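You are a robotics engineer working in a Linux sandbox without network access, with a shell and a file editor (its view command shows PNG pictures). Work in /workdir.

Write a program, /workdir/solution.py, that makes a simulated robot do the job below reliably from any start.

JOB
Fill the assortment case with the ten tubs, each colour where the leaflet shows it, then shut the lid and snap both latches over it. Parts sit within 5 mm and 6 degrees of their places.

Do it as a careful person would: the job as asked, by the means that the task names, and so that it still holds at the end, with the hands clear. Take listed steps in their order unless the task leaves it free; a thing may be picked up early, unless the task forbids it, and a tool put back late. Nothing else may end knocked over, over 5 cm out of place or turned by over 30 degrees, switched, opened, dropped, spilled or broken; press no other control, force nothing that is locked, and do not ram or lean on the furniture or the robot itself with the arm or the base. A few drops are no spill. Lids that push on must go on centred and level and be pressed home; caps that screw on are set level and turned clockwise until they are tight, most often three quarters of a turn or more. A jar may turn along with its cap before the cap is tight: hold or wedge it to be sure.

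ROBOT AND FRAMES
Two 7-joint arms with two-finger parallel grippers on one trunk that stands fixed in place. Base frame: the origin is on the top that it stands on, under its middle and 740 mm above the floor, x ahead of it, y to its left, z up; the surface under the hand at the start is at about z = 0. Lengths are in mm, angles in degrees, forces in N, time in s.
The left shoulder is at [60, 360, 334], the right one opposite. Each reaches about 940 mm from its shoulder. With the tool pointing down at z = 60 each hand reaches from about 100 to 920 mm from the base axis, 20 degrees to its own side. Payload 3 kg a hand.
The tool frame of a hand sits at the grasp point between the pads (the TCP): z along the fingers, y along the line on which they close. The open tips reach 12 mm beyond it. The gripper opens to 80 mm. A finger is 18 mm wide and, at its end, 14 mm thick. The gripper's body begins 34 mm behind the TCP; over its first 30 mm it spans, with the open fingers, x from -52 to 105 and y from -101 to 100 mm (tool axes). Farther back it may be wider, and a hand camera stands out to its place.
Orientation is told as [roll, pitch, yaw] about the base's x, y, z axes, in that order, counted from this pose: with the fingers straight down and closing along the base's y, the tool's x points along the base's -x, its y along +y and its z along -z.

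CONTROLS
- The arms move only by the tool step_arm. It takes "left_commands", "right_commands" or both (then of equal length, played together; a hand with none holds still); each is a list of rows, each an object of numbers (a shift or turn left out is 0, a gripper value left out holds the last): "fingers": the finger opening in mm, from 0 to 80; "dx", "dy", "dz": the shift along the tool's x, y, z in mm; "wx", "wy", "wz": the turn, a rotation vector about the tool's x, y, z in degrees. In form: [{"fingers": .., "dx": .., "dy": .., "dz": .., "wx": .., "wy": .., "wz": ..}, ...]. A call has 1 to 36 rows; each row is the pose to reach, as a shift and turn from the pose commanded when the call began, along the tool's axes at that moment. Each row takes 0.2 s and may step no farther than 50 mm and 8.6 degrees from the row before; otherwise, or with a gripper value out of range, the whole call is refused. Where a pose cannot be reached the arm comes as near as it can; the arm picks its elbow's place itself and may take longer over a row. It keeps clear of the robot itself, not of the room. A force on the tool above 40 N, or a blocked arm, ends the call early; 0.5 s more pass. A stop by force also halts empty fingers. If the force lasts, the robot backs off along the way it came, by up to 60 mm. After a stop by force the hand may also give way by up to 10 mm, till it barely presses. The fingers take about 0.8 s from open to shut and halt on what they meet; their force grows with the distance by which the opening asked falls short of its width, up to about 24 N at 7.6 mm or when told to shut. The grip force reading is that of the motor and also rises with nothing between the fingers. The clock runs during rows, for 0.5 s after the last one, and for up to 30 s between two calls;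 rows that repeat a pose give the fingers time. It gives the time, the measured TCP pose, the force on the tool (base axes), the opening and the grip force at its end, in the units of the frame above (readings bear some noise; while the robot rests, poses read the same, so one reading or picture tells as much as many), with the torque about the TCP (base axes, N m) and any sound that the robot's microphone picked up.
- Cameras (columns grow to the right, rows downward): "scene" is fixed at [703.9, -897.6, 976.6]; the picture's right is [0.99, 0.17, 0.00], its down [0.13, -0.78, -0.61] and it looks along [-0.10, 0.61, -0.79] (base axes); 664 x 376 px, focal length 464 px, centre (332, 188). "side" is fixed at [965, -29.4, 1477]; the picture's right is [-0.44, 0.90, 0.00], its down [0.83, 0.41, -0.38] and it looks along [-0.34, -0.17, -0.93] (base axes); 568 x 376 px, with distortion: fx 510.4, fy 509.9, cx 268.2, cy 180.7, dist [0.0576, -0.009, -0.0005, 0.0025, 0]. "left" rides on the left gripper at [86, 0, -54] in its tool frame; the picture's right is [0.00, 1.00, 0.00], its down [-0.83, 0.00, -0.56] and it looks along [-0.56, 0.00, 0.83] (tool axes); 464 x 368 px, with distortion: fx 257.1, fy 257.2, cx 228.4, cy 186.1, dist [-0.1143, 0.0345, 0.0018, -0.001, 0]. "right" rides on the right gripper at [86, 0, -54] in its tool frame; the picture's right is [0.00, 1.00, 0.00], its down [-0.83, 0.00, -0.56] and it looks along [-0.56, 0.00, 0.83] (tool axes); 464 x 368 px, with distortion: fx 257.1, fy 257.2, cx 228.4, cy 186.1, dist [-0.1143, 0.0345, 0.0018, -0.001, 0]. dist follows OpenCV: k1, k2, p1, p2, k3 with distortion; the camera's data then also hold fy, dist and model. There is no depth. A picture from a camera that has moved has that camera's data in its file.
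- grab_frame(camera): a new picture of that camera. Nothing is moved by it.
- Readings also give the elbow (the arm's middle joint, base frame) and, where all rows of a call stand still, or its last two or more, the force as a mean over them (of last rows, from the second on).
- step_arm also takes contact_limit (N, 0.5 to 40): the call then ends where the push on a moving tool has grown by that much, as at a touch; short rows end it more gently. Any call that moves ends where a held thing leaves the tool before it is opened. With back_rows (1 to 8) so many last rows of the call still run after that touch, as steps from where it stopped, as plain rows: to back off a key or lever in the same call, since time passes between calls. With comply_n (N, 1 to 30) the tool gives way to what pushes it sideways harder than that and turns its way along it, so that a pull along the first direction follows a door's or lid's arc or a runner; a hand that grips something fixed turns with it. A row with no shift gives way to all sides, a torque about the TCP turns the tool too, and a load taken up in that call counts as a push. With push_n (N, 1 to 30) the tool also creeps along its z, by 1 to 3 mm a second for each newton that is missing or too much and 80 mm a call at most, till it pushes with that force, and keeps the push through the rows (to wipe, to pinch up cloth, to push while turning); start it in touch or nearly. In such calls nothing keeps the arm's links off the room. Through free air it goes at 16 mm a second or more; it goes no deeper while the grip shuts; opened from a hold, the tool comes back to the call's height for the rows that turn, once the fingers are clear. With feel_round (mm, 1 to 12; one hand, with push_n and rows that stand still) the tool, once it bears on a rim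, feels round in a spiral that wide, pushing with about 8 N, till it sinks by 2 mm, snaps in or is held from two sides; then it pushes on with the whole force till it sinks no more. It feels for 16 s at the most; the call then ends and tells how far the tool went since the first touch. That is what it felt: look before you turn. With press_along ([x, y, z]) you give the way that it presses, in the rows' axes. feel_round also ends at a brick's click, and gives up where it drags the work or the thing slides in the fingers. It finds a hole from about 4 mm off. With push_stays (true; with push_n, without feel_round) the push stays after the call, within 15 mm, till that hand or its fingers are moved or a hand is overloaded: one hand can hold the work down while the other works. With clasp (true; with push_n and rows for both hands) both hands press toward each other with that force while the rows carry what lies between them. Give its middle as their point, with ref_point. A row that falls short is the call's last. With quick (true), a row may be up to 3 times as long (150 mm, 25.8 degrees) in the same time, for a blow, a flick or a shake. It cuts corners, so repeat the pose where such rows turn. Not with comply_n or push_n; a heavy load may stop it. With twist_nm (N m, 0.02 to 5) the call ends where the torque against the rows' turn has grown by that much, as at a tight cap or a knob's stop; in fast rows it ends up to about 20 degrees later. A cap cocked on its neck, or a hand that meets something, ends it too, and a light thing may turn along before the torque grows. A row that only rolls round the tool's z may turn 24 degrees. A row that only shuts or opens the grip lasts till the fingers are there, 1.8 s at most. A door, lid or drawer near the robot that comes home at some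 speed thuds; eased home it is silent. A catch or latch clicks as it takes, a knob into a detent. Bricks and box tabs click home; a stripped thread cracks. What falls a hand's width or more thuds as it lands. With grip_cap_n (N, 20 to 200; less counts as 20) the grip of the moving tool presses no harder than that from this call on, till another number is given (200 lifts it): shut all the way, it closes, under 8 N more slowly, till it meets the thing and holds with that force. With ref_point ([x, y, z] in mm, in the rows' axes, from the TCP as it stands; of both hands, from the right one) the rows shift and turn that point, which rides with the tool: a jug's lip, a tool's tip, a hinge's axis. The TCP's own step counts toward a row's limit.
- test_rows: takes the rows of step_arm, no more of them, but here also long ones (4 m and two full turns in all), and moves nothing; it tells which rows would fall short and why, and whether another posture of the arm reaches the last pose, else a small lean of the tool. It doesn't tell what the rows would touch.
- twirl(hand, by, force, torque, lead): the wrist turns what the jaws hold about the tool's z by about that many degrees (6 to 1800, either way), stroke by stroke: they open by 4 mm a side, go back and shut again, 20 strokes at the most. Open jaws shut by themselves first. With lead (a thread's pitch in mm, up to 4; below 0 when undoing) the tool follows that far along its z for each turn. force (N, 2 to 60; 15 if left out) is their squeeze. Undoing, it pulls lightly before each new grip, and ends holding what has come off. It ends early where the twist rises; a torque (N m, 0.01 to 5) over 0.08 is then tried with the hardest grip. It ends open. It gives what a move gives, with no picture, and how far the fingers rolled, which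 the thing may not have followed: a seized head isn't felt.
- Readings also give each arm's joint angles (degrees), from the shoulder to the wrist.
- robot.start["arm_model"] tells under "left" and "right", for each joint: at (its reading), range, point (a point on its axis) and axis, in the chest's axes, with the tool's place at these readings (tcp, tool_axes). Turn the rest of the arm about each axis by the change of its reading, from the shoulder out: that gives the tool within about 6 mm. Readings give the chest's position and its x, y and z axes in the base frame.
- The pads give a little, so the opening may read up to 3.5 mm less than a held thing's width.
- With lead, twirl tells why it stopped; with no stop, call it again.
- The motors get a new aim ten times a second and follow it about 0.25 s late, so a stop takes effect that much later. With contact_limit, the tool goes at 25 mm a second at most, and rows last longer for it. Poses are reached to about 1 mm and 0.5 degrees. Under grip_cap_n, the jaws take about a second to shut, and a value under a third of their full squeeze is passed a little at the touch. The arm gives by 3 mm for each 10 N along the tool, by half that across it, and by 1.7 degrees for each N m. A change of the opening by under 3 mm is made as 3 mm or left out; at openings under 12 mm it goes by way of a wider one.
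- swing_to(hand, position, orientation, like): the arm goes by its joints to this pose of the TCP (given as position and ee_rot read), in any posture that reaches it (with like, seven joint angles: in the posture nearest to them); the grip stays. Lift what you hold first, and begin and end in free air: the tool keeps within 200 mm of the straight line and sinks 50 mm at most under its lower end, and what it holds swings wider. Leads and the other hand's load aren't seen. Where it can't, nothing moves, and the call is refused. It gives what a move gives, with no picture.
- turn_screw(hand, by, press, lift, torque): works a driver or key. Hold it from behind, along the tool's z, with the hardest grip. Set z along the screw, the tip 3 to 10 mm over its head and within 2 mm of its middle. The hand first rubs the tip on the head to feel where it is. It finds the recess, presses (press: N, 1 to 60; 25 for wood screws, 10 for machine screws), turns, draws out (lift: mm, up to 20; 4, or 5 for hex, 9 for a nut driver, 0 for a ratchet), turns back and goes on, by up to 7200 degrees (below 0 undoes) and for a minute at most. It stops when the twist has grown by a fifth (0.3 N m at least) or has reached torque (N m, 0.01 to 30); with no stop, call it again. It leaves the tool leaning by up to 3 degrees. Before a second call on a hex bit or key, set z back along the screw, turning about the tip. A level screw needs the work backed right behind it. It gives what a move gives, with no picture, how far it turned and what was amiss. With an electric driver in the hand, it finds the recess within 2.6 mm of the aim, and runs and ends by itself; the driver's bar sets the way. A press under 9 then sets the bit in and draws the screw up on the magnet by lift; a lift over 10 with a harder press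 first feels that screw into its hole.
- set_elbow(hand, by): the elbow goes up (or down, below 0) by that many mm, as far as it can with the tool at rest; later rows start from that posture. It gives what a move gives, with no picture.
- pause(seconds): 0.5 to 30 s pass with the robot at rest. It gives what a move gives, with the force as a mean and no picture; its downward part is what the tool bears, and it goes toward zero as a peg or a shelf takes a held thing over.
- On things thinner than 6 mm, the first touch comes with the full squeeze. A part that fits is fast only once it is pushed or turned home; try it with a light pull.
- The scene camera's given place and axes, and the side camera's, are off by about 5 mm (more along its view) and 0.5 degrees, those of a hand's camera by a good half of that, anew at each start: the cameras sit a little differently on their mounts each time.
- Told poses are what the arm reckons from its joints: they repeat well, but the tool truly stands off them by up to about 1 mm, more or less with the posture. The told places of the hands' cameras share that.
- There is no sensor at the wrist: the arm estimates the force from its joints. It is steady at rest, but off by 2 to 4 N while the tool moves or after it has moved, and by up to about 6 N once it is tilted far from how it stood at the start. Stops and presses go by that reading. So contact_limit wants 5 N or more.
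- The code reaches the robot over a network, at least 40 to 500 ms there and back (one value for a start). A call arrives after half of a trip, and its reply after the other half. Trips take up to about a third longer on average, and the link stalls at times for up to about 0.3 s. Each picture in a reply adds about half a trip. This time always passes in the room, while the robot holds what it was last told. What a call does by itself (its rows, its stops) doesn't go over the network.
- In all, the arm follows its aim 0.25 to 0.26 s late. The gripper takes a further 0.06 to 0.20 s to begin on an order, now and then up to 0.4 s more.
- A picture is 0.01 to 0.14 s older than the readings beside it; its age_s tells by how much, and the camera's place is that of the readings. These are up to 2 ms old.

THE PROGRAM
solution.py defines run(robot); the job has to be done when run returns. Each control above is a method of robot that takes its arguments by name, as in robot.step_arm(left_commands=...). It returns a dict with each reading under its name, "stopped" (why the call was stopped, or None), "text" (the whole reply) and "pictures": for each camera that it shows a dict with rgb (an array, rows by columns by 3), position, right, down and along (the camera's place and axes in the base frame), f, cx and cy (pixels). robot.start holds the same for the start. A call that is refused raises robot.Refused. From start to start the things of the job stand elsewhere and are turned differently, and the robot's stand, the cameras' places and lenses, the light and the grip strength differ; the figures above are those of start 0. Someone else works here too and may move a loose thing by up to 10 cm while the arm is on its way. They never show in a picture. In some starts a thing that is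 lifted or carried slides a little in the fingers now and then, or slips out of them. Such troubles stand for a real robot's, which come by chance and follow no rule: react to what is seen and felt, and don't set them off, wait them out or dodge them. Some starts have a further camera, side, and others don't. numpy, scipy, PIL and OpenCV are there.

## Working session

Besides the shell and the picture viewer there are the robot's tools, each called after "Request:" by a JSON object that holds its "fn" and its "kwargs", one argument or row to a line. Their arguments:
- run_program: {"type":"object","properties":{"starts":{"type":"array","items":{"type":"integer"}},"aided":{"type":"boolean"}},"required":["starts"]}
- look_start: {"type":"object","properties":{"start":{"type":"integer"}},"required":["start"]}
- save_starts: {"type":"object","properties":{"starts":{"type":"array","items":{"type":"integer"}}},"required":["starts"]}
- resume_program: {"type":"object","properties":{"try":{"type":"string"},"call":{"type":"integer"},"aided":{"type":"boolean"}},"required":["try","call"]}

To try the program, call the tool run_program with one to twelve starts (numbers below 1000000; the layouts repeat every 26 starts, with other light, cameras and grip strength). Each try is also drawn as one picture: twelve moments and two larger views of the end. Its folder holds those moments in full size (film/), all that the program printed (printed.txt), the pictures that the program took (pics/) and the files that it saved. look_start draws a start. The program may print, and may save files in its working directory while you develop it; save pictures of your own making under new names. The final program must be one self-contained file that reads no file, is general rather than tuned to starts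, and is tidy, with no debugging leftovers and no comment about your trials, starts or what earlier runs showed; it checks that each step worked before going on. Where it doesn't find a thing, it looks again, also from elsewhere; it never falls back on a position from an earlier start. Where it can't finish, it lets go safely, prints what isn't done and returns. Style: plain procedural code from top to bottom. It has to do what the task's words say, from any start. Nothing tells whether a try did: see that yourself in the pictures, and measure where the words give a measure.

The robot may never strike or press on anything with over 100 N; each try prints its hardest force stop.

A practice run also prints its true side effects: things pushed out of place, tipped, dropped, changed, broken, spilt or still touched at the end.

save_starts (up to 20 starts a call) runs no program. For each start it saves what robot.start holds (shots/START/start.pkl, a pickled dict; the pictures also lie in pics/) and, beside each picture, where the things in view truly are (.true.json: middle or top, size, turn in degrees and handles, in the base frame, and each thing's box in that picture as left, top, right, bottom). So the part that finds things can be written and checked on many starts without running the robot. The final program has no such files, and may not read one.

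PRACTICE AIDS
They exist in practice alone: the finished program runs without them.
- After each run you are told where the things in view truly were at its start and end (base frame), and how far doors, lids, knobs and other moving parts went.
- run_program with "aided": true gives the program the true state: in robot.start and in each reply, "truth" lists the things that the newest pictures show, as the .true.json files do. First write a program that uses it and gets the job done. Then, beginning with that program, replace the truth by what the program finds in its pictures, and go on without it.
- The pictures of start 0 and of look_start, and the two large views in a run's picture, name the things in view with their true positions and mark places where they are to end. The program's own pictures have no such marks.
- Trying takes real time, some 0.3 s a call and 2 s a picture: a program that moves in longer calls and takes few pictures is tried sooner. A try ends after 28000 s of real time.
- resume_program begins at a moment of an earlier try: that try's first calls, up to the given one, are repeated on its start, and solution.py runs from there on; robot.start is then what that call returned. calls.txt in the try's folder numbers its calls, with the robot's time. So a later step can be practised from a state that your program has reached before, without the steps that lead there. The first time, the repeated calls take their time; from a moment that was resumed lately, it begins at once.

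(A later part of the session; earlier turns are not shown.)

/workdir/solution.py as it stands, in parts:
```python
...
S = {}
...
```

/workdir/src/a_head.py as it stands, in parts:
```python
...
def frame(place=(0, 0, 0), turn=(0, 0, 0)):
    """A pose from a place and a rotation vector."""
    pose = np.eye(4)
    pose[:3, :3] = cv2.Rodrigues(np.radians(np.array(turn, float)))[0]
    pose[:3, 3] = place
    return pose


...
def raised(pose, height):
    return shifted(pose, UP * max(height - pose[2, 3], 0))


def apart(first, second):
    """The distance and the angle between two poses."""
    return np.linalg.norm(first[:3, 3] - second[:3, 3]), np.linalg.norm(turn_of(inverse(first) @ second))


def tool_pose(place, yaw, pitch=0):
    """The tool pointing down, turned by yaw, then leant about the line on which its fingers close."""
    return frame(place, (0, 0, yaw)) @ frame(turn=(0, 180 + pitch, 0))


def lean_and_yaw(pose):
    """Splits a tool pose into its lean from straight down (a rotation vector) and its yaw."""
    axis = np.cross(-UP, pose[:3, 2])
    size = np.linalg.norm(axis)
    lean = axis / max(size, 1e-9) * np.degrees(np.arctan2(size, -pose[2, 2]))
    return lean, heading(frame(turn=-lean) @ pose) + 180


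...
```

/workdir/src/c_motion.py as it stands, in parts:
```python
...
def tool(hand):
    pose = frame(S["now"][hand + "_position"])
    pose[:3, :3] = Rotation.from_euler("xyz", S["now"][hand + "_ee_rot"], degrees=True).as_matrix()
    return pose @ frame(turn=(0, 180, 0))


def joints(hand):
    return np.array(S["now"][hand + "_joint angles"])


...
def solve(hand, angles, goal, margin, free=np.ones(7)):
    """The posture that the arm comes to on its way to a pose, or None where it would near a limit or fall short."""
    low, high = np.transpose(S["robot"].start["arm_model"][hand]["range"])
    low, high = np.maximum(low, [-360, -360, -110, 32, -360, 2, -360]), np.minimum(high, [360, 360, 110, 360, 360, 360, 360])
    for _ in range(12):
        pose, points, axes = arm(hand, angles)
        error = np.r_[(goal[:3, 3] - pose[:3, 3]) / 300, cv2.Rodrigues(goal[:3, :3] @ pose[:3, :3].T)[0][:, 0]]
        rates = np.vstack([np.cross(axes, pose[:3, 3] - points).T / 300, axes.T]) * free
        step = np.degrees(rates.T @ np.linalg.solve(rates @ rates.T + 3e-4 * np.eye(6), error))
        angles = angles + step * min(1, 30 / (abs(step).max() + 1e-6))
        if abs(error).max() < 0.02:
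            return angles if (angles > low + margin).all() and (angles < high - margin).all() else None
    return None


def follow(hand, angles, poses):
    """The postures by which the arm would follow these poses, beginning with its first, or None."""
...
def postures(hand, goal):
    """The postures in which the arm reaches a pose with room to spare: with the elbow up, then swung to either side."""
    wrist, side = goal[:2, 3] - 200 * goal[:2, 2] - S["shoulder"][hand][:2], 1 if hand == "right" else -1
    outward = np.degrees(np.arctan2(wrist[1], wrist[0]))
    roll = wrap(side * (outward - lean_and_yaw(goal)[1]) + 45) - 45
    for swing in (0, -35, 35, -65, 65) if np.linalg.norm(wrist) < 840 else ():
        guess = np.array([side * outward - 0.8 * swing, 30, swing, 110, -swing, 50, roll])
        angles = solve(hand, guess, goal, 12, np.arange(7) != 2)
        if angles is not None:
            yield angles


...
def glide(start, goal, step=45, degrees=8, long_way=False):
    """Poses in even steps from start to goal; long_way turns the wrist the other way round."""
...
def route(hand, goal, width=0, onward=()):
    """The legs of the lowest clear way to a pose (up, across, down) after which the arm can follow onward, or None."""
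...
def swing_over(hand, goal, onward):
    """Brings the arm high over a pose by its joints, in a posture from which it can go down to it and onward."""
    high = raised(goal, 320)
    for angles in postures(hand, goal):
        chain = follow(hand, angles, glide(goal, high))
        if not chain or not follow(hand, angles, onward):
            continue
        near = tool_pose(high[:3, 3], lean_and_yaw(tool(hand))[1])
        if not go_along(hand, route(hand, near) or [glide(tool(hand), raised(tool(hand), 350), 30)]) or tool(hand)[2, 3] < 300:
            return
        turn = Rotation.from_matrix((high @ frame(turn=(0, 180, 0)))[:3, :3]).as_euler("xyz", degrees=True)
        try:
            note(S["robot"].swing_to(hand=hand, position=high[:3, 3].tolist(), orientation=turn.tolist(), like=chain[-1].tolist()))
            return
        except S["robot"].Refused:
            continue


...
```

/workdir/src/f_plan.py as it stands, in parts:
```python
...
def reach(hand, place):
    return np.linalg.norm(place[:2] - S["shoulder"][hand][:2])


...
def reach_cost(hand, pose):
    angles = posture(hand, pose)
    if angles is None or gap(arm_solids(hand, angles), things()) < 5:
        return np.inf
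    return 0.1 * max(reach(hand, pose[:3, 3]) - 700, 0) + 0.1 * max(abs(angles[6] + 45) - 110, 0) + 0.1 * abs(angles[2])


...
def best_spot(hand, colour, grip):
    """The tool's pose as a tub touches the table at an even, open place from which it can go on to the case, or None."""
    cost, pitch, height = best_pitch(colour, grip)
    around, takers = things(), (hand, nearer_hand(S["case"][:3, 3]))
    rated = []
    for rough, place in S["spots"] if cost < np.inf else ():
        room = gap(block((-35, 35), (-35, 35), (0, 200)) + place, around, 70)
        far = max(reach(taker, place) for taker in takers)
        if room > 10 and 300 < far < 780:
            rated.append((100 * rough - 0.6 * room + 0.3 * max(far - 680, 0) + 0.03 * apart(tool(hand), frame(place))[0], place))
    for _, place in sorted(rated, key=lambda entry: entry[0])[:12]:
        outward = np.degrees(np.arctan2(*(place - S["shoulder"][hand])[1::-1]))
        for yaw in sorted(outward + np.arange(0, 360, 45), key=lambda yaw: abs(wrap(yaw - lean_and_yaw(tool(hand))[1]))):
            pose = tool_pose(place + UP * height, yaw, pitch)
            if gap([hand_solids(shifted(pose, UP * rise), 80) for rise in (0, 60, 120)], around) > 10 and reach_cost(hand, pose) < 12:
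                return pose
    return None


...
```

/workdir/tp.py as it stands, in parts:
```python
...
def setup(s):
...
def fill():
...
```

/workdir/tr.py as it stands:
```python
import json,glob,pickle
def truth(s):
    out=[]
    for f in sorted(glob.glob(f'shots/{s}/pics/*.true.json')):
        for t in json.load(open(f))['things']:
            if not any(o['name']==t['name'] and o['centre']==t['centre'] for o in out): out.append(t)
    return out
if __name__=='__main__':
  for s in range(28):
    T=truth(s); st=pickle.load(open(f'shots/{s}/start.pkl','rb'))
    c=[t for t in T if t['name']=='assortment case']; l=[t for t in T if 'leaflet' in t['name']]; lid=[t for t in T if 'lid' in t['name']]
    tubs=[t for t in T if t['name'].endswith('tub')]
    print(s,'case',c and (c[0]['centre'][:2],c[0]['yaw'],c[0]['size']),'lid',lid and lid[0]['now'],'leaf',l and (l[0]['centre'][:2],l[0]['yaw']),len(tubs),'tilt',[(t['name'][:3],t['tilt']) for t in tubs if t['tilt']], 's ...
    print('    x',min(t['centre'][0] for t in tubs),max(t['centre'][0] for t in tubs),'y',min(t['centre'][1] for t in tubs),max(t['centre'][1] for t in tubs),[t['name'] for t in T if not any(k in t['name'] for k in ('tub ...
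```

```bash
cd /workdir && cat > t1.py <<'EOF'
import tp
from tp import *
tp.V=False
o=tp.swing_over; orr=tp.route
def sw(hand,goal,onward):
    print(' swing from',joints(hand),tool(hand)[:3,3],'to',goal[:3,3],lean_and_yaw(goal))
    for a in postures(hand,goal): print('    cand',a,bool(follow(hand,a,glide(goal,raised(goal,320)))),bool(follow(hand,a,onward)))
    o(hand,goal,onward); print('    now',joints(hand),tool(hand)[:3,3],route(hand,goal,0,onward) is not None, route(hand,goal,0) is not None)
tp.swing_over=sw
for s in eval(sys.argv[1]): print(s); setup(s); fill()
EOF
(python3 t1.py [2,9] > v/p1.txt 2>&1 &  python3 t1.py [19,7] > v/p2.txt 2>&1; wait); cat v/p1.txt v/p2.txt | cut -c1-190 | head -70
```

```text
2
 swing from [  13.4    0.5  -29.3  148.7   14.9   36.2 -135.7] [ 469.7 -464.1  148.3] to [ 370.1 -243.7   98.6] (array([-10. ,  -0.9,   0. ]), np.float64(274.9391886941674))
    now [  13.4    0.5  -29.3  148.7   14.9   36.2 -135.7] [ 469.7 -464.1  148.3] False True
   SHORT right
   SHORT right
   SHORT right
  red    r cost 13 w40/56 at[ 0. 10. 17.] pitch10 lean10 in z8 roll0 True False t2.0+1.3
 swing from [  13.4    0.5  -29.3  148.7   14.9   36.2 -135.7] [ 370.1 -243.7  126.6] to [586.3 124.4 148.3] (array([-1. ,  9.9,  0. ]), np.float64(359.39267055150583))
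    cand [41.2 46.4  0.  74.7  6.2 67.2 39. ] True True
    cand [ 64.6  52.3 -35.   73.2  34.2  72.9  26.1] True True
    cand [ 17.4  52.3  35.   74.  -22.5  69.6  53.1] True True
    cand [ 78.7  67.7 -65.   71.   61.8  85.5  17. ] True True
    cand [  2.9  68.1  65.   71.7 -51.7  80.3  64.6] True True
   SHORT right
    now [41.  39.4 -0.1 61.1  5.8 87.6 40.9] [586.3 124.4 320. ] True True
  filled 10 calls 107 swings 1
9
 swing from [-28.    0.1  -3.7 147.5  15.5  40.8  45.6] [ 425.1 -564.1  153.7] to [ 428.6 -138.2  111.9] (array([  0.7, -29.5,   0. ]), np.float64(109.4695806448983))
    cand [  -9.5    8.3   35.   150.  -106.4   16.4   17.7] True True
    cand [ -39.8   15.5   65.   151.  -106.5   24.5   13.2] False True
    now [ 20.9 -30.5  12.7 158.8 -19.5  26.9 -60.5] [ 428.6 -138.2  319.9] False False
   SHORT right
   SHORT right
   SHORT right
  orange r cost 28 w55/71 at[ 0.  0. 23.] pitch10 lean12 in z16 roll28 True False t1.2+1.2
 swing from [ 20.9 -30.5  12.7 158.8 -19.5  26.9 -60.5] [ 428.6 -138.2  147.9] to [417.2  86.4 157.4] (array([-0.4, -1.1,  0. ]), np.float64(90.70256708765118))
    cand [ 51.5  17.9   0.  122.9  -1.8  38.8 -37.8] True True
    cand [ 86.1  21.9 -35.  122.4  17.4  40.4 -50.9] True True
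    cand [ 17.   21.9  35.  122.2 -20.8  41.1 -24.8] True True
    cand [113.3  39.5 -65.  119.8  46.   51.  -69.1] True True
    cand [-10.   39.3  65.  119.6 -48.2  52.3  -7.7] True True
   SHORT right
    now [ 51.5   4.5   0.2 114.8  -1.3  60.3 -38.4] [417.2  86.4 320. ] True True
 swing from [ 99.6  -5.6 -72.2 150.4  -6.4  41.5  11.2] [ 404.5 -170.1  147.8] to [ 550.9 -541.3  149.2] (array([-5.9,  6.9,  0. ]), np.float64(35.065026979688554))
    cand [-18.7  14.1   0.  129.1 -11.7  42.1 -44.7] True True
    cand [ 16.5  17.1 -35.  129.3   3.   41.4 -55. ] True True
    cand [-53.5  17.4  35.  128.3 -25.5  45.  -35.1] True True
    cand [ 46.2  32.9 -65.  127.8  30.8  46.8 -74.4] True True
    cand [-81.7  32.5  65.  126.1 -47.1  55.2 -21. ] True True
    now [-18.7  -0.8   0.8 120.5  -8.5  65.3 -49. ] [ 550.9 -541.3  320. ] True True
  filled 10 calls 111 swings 3
19
 swing from [-26.2  11.9 -11.5 131.9  17.   45.4   2.5] [ 465.2 -648.3  150.4] to [ 433.7 -161.7  112.7] (array([ 19.3, -20.3,   0. ]), np.float64(313.42658613333117))
    cand [103.1  17.2 -65.  150.9 114.9  17.4 -22.2] False True
    now [-26.2  11.9 -11.5 131.9  17.   45.4   2.5] [ 465.2 -648.3  150.4] False False
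   SHORT right
   SHORT right
  orange r cost 30 w55/71 at[ 0.  0. 23.] pitch0 lean12 in z14 roll28 True False t1.6+1.4
 swing from [ 20.5  17.2  10.7 140.9 147.6   6.  -70.4] [ 433.7 -161.7  146.7] to [471.9  98.4 156.7] (array([-0.3, -0.1,  0. ]), np.float64(91.55329554102585))
    cand [ 48.1  24.4   0.  112.4  -0.4  43.3 -43.1] True True
    cand [ 81.   29.4 -35.  111.7  22.6  46.  -58.1] True True
    cand [ 15.2  29.4  35.  111.6 -23.4  46.2 -28.2] True True
    cand [105.   48.4 -65.  108.9  51.9  59.  -74.8] True True
    cand [ -8.7  48.4  65.  108.8 -52.4  59.4 -11.8] True True
   SHORT right
    now [ 48.1  12.3   0.  104.2  -0.3  63.5 -43.3] [471.9  98.4 320. ] True True
 swing from [ 32.5 -25.6 -67.9 124.5 -25.6  67.9 -23. ] [ 430. -700.  350.] to [ 584.5 -507.8  148.6] (array([-8.7,  4.2,  0. ]), np.float64(72.74121853859431))
    cand [-14.   16.2   0.  126.5 -14.7  40.1 -75.2] True True
    cand [ 21.2  19.7 -35.  126.9   2.8  39.1 -87.4] True True
    cand [-48.6  20.   35.  125.4 -30.6  44.1 -64.4] True True
    cand [  50.5   37.3  -65.   125.    34.7   45.7 -109.1] True True
    cand [-75.7  36.3  65.  123.  -53.3  56.5 -50.6] True True
    now [-14.1   1.4   1.2 118.4 -10.6  62.7 -80.6] [ 584.5 -507.8  320. ] True True
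 swing from [   8.2   32.2   31.9  105.   -16.    66.7 -161.4] [519.4 -13.5 146.3] to [ 491.7 -191.4  100.4] (array([ 13.8, -14.5,   0. ]), np.float64(43.43270835478813))
    cand [ 94.5  30.8 -65.  144.8  93.   29.5 -92.9] False True
    cand [-60.1  40.4  65.  144.8 -88.6  20.8  36.3] False True
    now [   8.2   32.2   31.9  105.   -16.    66.7 -161.4] [519.4 -13.5 146.3] False False
   SHORT right
   SHORT right
   SHORT right
```

```bash
cd /workdir && python3 - <<'EOF'
p='src/c_motion.py'; s=open(p).read()
i=s.index('    for swing in (0, -35'); j=s.index('        if angles is not None:\n            yield')
s=s[:i]+'''    for lift, swing in ((30, 0), (38, 60), (38, -60), (58, 70), (58, -70)) if np.linalg.norm(wrist) < 840 else ():
        guess = np.array([side * outward - 0.9 * swing, lift, swing, 130, -swing, 50, roll])
        angles = solve(hand, guess, goal, 14, np.arange(7) != (1 if swing else 2))
'''+s[j:]
s=s.replace('''    high = raised(goal, 320)
    for angles in postures(hand, goal):
        chain = follow(hand, angles, glide(goal, high))
        if not chain or not follow(hand, angles, onward):
            continue
''','''    high, back = raised(goal, 320), [goal, *onward][::-1]
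    for angles in postures(hand, back[0]):
        chain = follow(hand, angles, back + glide(goal, high, 30))
        if not chain:
            continue
''')
open(p,'w').write(s)
p='src/f_plan.py'; s=open(p).read()
s=s.replace("+ 0.1 * abs(angles[2])","+ 5 * (angles[2] != 0)")
s=s.replace("""        far = max(reach(taker, place) for taker in takers)
        if room > 10 and 300 < far < 780:
            rated.append((100 * rough - 0.6 * room + 0.3 * max(far - 680, 0) + 0.03 * apart(tool(hand), frame(place))[0], place))
""","""        stretch = max(abs(reach(taker, place) - 560) for taker in takers)
        if room > 10 and stretch < 220:
            rated.append((100 * rough - 0.6 * room + 0.3 * max(stretch - 100, 0) + 0.03 * apart(tool(hand), frame(place))[0], place))
""")
open(p,'w').write(s)
EOF
(python3 t1.py [2,3,6,7,8,9,0] > v/p1.txt 2>&1 &  python3 t1.py [11,12,14,15,17,19,4] > v/p2.txt 2>&1; wait); cat v/p1.txt v/p2.txt | grep -v "cand" | cut -c1-170 | head -90
```

```text
2
 swing from [  14.9   -0.4  -29.8  149.8   14.5   35.7 -134.3] [ 466.7 -454.6  148.2] to [ 371.  -253.6   98.6] (array([-10. ,  -0.9,   0. ]), np.float64(274.939188694167
    now [  14.9   -0.4  -29.8  149.8   14.5   35.7 -134.3] [ 466.7 -454.6  148.2] False True
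   SHORT right
   SHORT right
   SHORT right
  red    r cost 10 w40/56 at[ 0.  0. 17.] pitch10 lean10 in z22 roll0 True False t2.0+1.4
 swing from [  14.9   -0.4  -29.8  149.8   14.5   35.7 -134.3] [ 371.  -253.6  140.6] to [586.3 124.4 148.3] (array([-1. ,  9.9,  0. ]), np.float64(359.39267055150583))
   SHORT right
    now [41.3 39.4 -0.5 61.1  6.  87.6 40.8] [586.3 124.4 320. ] True True
 swing from [  5.3  18.6  33.  130.   -1.3  29.9 -78.7] [482.8  -1.7 147.7] to [ 493.5 -243.    98.8] (array([-10. ,  -0.9,   0. ]), np.float64(274.9391886941674))
    now [  5.3  18.6  33.  130.   -1.3  29.9 -78.7] [482.8  -1.7 147.7] False False
   SHORT right
   SHORT right
   SHORT right
  blue   r cost 12 w40/56 at[ 0.  0. 17.] pitch10 lean10 in z28 roll0 True False t3.5+1.4
 swing from [  5.3  18.6  33.  130.   -1.3  29.9 -78.7] [ 493.5 -243.   146.8] to [ 435.4 -587.6  128.7] (array([ 30.9, -21.3,   0. ]), np.float64(236.51547784119884))
   SHORT right
    now [-36.3 -14.   -8.2 138.5  38.2  67.8  60.5] [ 435.4 -587.6  320. ] True True
 swing from [ -23.2   14.8   14.9  129.1    6.8   41.5 -125.9] [ 581.  -419.7  148.4] to [ 452.6 -246.6   98.7] (array([-10. ,  -0.9,   0. ]), np.float64(274.939188694167
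    now [ -23.2   14.8   14.9  129.1    6.8   41.5 -125.9] [ 581.  -419.7  148.4] False False
   SHORT right
   SHORT right
   SHORT right
  green  r cost 12 w40/56 at[ 0.  0. 17.] pitch10 lean9 in z28 roll0 True False t1.7+1.3
  filled 10 calls 101 swings 2
3
 swing from [-20.7  -0.8   1.  150.1  18.9  32.   74.8] [ 468.4 -493.6  154.7] to [ 459.3 -155.4  110.5] (array([ 16.4, -24.6,   0. ]), np.float64(141.6365622876317))
    now [-20.7  -0.8   1.  150.1  18.9  32.   74.8] [ 468.4 -493.6  154.7] False False
   SHORT right
   SHORT right
   SHORT right
  orange r cost 33 w55/71 at[ 0.  0. 23.] pitch10 lean10 in z16 roll28 True False t1.4+1.4
 swing from [-20.7  -0.8   1.  150.1  18.9  32.   74.8] [ 459.3 -155.4  146.5] to [464.7 152.5 150.3] (array([ 0.2,  0.1, -0. ]), np.float64(88.90444163869871))
   SHORT right
    now [ 51.7  18.8  -0.1  95.    0.2  66.  -37.3] [464.7 152.5 320. ] True True
 swing from [ 44.   69.9 -43.2  46.7  50.1 112.3  12.7] [630.1 -20.5 128.6] to [ 555.  -197.9   98.3] (array([ 30.9, -22.2,   0. ]), np.float64(234.13434800585577))
    now [ 15.7 -12.5   0.6 142.9  53.2  28.4  99. ] [ 555.  -197.9  320. ] True True
  filled 10 calls 114 swings 2
6
  filled 10 calls 104 swings 0
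7
 swing from [ -11.8   -1.2   14.2  154.6   30.7   26.3 -107.7] [ 471.9 -336.6  139.5] to [ 387.4 -194.    94. ] (array([-29.9,   2.2,   0. ]), np.float64(265.855740798324
    now [ -11.8   -1.2   14.2  154.6   30.7   26.3 -107.7] [ 471.9 -336.6  139.5] False False
   SHORT right
   SHORT right
   SHORT right
  red    r cost 41 w40/56 at[ 0. 10. 12.] pitch30 lean13 in z28 roll0 True False t1.5+0.7
 swing from [-63.9   8.9  34.1 139.8  -0.7  38.5 -98.6] [ 471.9 -580.8  144.8] to [ 513.4 -157.    99. ] (array([-10. ,   0.7,   0. ]), np.float64(85.8559455899709))
    now [ 23.4  -5.    3.5 125.5  -9.1  65.1 -54.7] [ 513.4 -157.   320. ] True True
  green  l cost 20 w55/71 at[-21.   0.   0.] pitch60 lean26 spot [520.2  53.5] turns 0 True True t0.6+0.1
 swing from [  13.3   19.7  -15.1  121.5   22.8   47.6 -117.6] [ 611.9 -349.1  145.5] to [ 469.2 -199.9   99. ] (array([-29.9,   2.2,   0. ]), np.float64(265.855740798324
    now [ 122.8   52.4 -104.3  129.1   21.2   77.1   94.7] [ 469.2 -199.9  320. ] True True
 swing from [111.6  52.6 -80.  136.4  32.1  57.2  99. ] [ 469.2 -199.9  149. ] to [ 430. -700.  350.] (array([ 0., -0.,  0.]), np.float64(360.0))
   SHORT right
    now [-42.6  -8.5  -0.  125.6  -0.   62.9 -42.6] [ 430. -700.  350.] True True
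  filled 10 calls 118 swings 3
8
 swing from [ -47.4   38.8   69.   127.6  -52.    54.1 -101.6] [ 547.8 -185.8  136.6] to [ 430. -700.  350.] (array([ 0., -0.,  0.]), np.float64(360.0))
    now [-42.6  -8.5   0.  125.6   0.   62.8 -42.6] [ 430. -700.  350.] True True
  filled 9 calls 95 swings 1
9
 swing from [-28.    0.1  -3.7 147.5  15.5  40.8  45.6] [ 425.1 -564.1  153.7] to [ 428.6 -138.2  111.9] (array([  0.7, -29.5,   0. ]), np.float64(109.4695806448983))
    now [-28.    0.1  -3.7 147.5  15.5  40.8  45.6] [ 425.1 -564.1  153.7] False False
   SHORT right
   SHORT right
   SHORT right
  orange r cost 33 w55/71 at[ 0.  0. 23.] pitch10 lean12 in z16 roll28 True False t1.2+1.1
 swing from [-28.    0.1  -3.7 147.5  15.5  40.8  45.6] [ 428.6 -138.2  147.9] to [417.6  69.  150. ] (array([ 9.6, -1. ,  0. ]), np.float64(90.80057479431238))
   SHORT right
    now [ 55.4  -1.3  -6.5 124.1   7.1  49.5 -46.1] [417.6  69.  320. ] True True
 swing from [107.8 -10.  -81.3 150.2 -13.3  42.2  16.3] [ 404.5 -170.1  147.8] to [ 550.9 -541.3  149.2] (array([-5.9,  6.9,  0. ]), np.float64(35.065026979688554))
    now [-21.8  -0.8   3.9 120.5  -8.5  65.3 -49. ] [ 550.9 -541.3  320. ] True True
 swing from [-62.1  23.1  56.2 128.6 -26.3  51.3  16.1] [ 558.4 -417.3  149.9] to [ 435.2 -246.1   99.8] (array([-3.7,  9.3,  0. ]), np.float64(21.970677456216407))
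    now [ 17.  -20.4   0.2 140.3  -0.8  70.2  -4.4] [ 435.2 -246.1  320. ] True True
  filled 10 calls 110 swings 3
0
 swing from [-91.1 -12.4  46.  125.4   9.9  63.6 -50.2] [ 430. -700.  350.] to [494.6  40.7 149.2] (array([ 9. ,  3.9, -0. ]), np.float64(116.4717129031618))
    now [ 45.1   6.6  -5.  112.9  11.8  58.2 -82.3] [494.6  40.7 320. ] True True
  filled 10 calls 99 swings 1
11
  green  r cost 20 w55/71 at[-15.   0.   0.] pitch70 lean16 spot [ 663.4 -635.2] turns 0 True True t0.6+0.2
  green  l cost 23 w55/71 at[-21.   0.   0.] pitch60 lean26 spot [494.5 129.8] turns 0 True True t0.7+0.2
  filled 10 calls 123 swings 0
12
  green  r cost 11 w55/71 at[ 0.  0. 17.] pitch46 lean14 spot [ 560.  -400.6] turns 0 True True t2.8+0.6
  filled 10 calls 118 swings 0
14
  orange r cost 32 w55/71 at[10.  0. 23.] pitch10 lean10 in z16 roll28 True True t1.5+0.1
  blue   r cost 9 w55/71 at[ 0.  0. 17.] pitch38 lean9 spot [ 380.  -699.4] turns 0 True True t2.5+0.3
```

```bash
cd /workdir && cat > t2.py <<'EOF'
from tp import *
def trace(hand,angles,poses):
    out=[]
    for g in poses:
        for _ in range(8):
            pose, points, axes = arm(hand, angles)
            error = np.r_[(g[:3, 3] - pose[:3, 3]) / 300, cv2.Rodrigues(g[:3, :3] @ pose[:3, :3].T)[0][:, 0]]
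            rates = np.vstack([np.cross(axes, pose[:3, 3] - points).T / 300, axes.T])
            angles = angles + np.degrees(rates.T @ np.linalg.solve(rates @ rates.T + 3e-4 * np.eye(6), error))
        out.append(angles)
    return np.array(out)
np.set_printoptions(precision=0)
for s in (2,3,9):
    setup(s); print(s)
    for flip in (0,180):
        if s==2 and flip: continue
        g=S['case']@tool_pose((20.5,28,68),90,10) if s==2 else S['case']@frame((-82,6,12),(28,0,0))@tool_pose((0,24.3,45),flip)
        for a in postures('right',g):
            t=trace('right',a,glide(g,raised(g,320),10)); print('  ',flip,a,t[3],t[9],t[-1], follow('right',a,glide(g,raised(g,320),30)) is not None)
print(S['robot'].start['arm_model']['right'])
EOF
python3 t2.py | cut -c1-1200
```

```text
2
   0 [ 18.  12.   0. 153.  37.  16.  67.] [ 20.   4.  -4. 154.  28.  21.  75.] [ 19.  -6.  -5. 155.  19.  31.  84.] [ 16. -24.  -4. 146.  10.  57.  93.] True
   0 [ 92.  38. -69. 147.  79.  45.  43.] [100.  34. -79. 149.  71.  46.  48.] [114.  35. -97. 150.  62.  53.  54.] [ 127.   46. -124.  142.   48.   77.   62.] False
   0 [100.  58. -76. 147.  89.  64.  41.] [105.  56. -84. 148.  83.  66.  43.] [111.  56. -95. 149.  75.  71.  48.] [ 117.   58. -119.  141.   57.   87.   55.] False
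3
   0 [ 98.  38. -62. 146. 116.  40. -26.] [104.  30. -70. 148. 108.  35. -22.] [123.  19. -91. 151.  91.  26. -11.] [ 148.   43. -127.  150.   68.   54.   14.] False
   0 [110.  58. -72. 149. 120.  57. -16.] [115.  55. -79. 151. 114.  57. -13.] [123.  53. -92. 153. 103.  57.  -7.] [ 134.   58. -119.  149.   78.   70.    9.] False
   180 [ -60.   58.   62.  144. -115.   24.  -48.] [ -64.   52.   68.  147. -106.   22.  -52.] [-73.  45.  81. 151. -89.  21. -63.] [-91.  57. 114. 151. -59.  44. -80.] False
9
   0 [106.  38. -57. 145. 131.  18.   0.] [108.  28. -61. 147. 124.  11.   2.] [108.   8. -60. 150. 106.  -6.  11.] [ 51.  -8. -13. 128. 164. -34. -63.] False
   0 [122.  58. -67. 149. 125.  35.  21.] [126.  53. -74. 152. 117.  33.  25.] [136.  47. -87. 155. 102.  30.  33.] [ 152.   58. -120.  155.   67.   48.   55.] False
   180 [ -45.   38.   62.  148. -126.   30.   14.] [ -51.   29.   69.  150. -118.   23.   11.] [-72.   4.  91. 152. -98.   2.   3.] [-99.  45. 130. 156. -63.  43. -37.] False
   180 [ 106.   38.  -57.  145.  131.   18. -180.] [ 108.   28.  -61.  147.  124.   11. -178.] [ 108.    8.  -60.  150.  105.   -6. -169.] [  50.   -8.  -13.  128.  164.  -34. -243.] False
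   180 [ -58.   58.   70.  151. -126.   47.   -1.] [ -63.   54.   78.  154. -118.   45.   -4.] [ -72.   51.   91.  156. -105.   44.  -11.] [-86.  60. 121. 154. -75.  58. -30.] False
   180 [ 122.   58.  -67.  149.  125.   35. -159.] [ 126.   53.  -74.  152.  117.   33. -155.] [ 136.   47.  -87.  155.  102.   30. -147.] [ 152.   58. -120.  155.   67.   48. -125.] False
{'at': [-23.32, -35.94, 3.37, 161.01, 2.66, 54.95, -22.09], 'range': [[-164.0, 164.0], [-99.0, 99.0], [-164.0, 164.0], [6.0, 174.0], [-164.0, 164.0], [-33.0, 179.0], [-209.0, 119.0]], 'point': [[60.0, -360.0, 0.0], [60.0, -360.0, 0.0], [-110.3, -286.6, 255.9], [-47.2, -308.5, 304.2], [289.4, -440.6, 150.9], [289.4, -440.6, 150.9], [371.0, -473.4, 43.8]], 'axis': [[0.0, 0.0, 1.0], [0.3958, 0.9183, 0.0], [-0.539, 0.2323, 0.8096], [0.3514, 0.9356, -0.0346], [0.7587, -0.3062, -0.5749], [0.3765, 0.9264, 0.0034], [0.0006, 0.0035, -1.0]], 'slides': [False, False, False, False, False, False, False], 'tcp': [371.1, -473.0, -56.2], 'tool_axes': [[-1.0, 0.0005, -0.0006], [0.0005, 1.0, 0.0035], [0.0006, 0.0035, -1.0]]}
```

```bash
cd /workdir && python3 - <<'EOF'
p='src/c_motion.py'; s=open(p).read()
s=s.replace("""    low, high = np.maximum(low, [-360, -360, -110, 32, -360, 2, -360]), np.minimum(high, [360, 360, 110, 360, 360, 360, 360])
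""","""    low = np.maximum(low, [-360, -360, -360, 32, -360, 2, -360])  # clear of a stretched elbow and a straight wrist
""")
s=s.replace("""        angles = solve(hand, guess, goal, 14, np.arange(7) != (1 if swing else 2))
        if angles is not None:
""","""        angles = solve(hand, guess, goal, 12, np.arange(7) != (1 if swing else 2))
        if angles is not None and angles[5] > (30 if swing else 18):
""")
open(p,'w').write(s)
s=open('t1.py').read()
s=s.replace("""    print(' swing from',joints(hand),tool(hand)[:3,3],'to',goal[:3,3],lean_and_yaw(goal))
    for a in postures(hand,goal): print('    cand',a,bool(follow(hand,a,glide(goal,raised(goal,320)))),bool(follow(hand,a,onward)))
    o(hand,goal,onward); print('    now',joints(hand),tool(hand)[:3,3],route(hand,goal,0,onward) is not None, route(hand,goal,0) is not None)""","""    q=joints(hand); o(hand,goal,onward); ok=route(hand,goal,0,onward) is not None
    if not ok: print(' swing',q,'to',goal[:3,3],'now',joints(hand),[a for a in postures(hand,[goal,*onward][-1])])""")
open('t1.py','w').write(s)
EOF
(python3 t1.py [2,3,6,7,8,9,0] > v/p1.txt 2>&1 &  python3 t1.py [11,12,14,15,17,19,4] > v/p2.txt 2>&1; wait); cat v/p1.txt v/p2.txt | cut -c1-190 | head -70
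```

```text
2
   SHORT right
  filled 10 calls 110 swings 0
3
  orange r cost 33 w55/71 at[ 0.  0. 23.] pitch10 lean10 in z16 roll28 True True t1.5+0.5
  filled 10 calls 116 swings 2
6
  filled 10 calls 102 swings 0
7
  red    r cost 41 w40/56 at[ 0. 10. 12.] pitch30 lean13 in z28 roll0 True True t1.6+0.4
  green  l cost 20 w55/71 at[-21.   0.   0.] pitch60 lean26 spot [520.2  53.5] turns 0 True True t0.6+0.1
  filled 10 calls 122 swings 4
8
  filled 9 calls 96 swings 0
9
  orange r cost 33 w55/71 at[ 0.  0. 23.] pitch10 lean12 in z16 roll28 True True t1.2+0.4
   SHORT right
  filled 10 calls 116 swings 4
0
  filled 10 calls 102 swings 0
11
  green  r cost 20 w55/71 at[-15.   0.   0.] pitch70 lean16 spot [ 663.4 -635.2] turns 0 True True t0.6+0.2
  green  l cost 23 w55/71 at[-21.   0.   0.] pitch60 lean26 spot [494.5 129.8] turns 0 True True t0.7+0.2
  filled 10 calls 123 swings 0
12
  green  r cost 11 w55/71 at[ 0.  0. 17.] pitch46 lean14 spot [ 560.  -400.6] turns 0 True True t2.8+0.2
  filled 10 calls 118 swings 0
14
  orange r cost 32 w55/71 at[10.  0. 23.] pitch10 lean10 in z16 roll28 True True t1.4+0.1
  blue   r cost 9 w55/71 at[ 0.  0. 17.] pitch38 lean9 spot [ 380.  -699.4] turns 0 True True t2.5+0.3
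  filled 10 calls 113 swings 1
15
  orange r cost 30 w55/71 at[ 0.  0. 23.] pitch0 lean0 in z14 roll28 True True t1.7+0.1
  green  r cost 20 w55/71 at[-15.   0.   0.] pitch52 lean34 spot [ 563.5 -476.4] turns 0 True True t0.6+0.1
  filled 10 calls 121 swings 0
17
  orange r cost 30 w55/71 at[ 0.  0. 23.] pitch0 lean1 in z14 roll28 True True t1.9+0.1
  blue   l cost 2 w55/71 at[ 0.  0. 17.] pitch0 lean1 spot [500. 140.] turns 0 True True t2.3+0.1
  green  l cost 2 w55/71 at[ 0.  0. 17.] pitch0 lean2 spot [500. 140.] turns 0 True True t2.3+0.1
  filled 10 calls 129 swings 0
19
  orange r cost 31 w55/71 at[ 0.  0. 23.] pitch0 lean12 in z14 roll28 True True t1.5+0.4
  filled 10 calls 111 swings 1
4
   none for white [469.4 165.7  34.1] [-0. -0.  1.] [ 82. -28.]
  red    r cost 20 w55/71 at[-15.   0.   0.] pitch70 lean15 spot [ 394.3 -669.8] turns 0 True True t1.9+0.2
  filled 10 calls 113 swings 1
```

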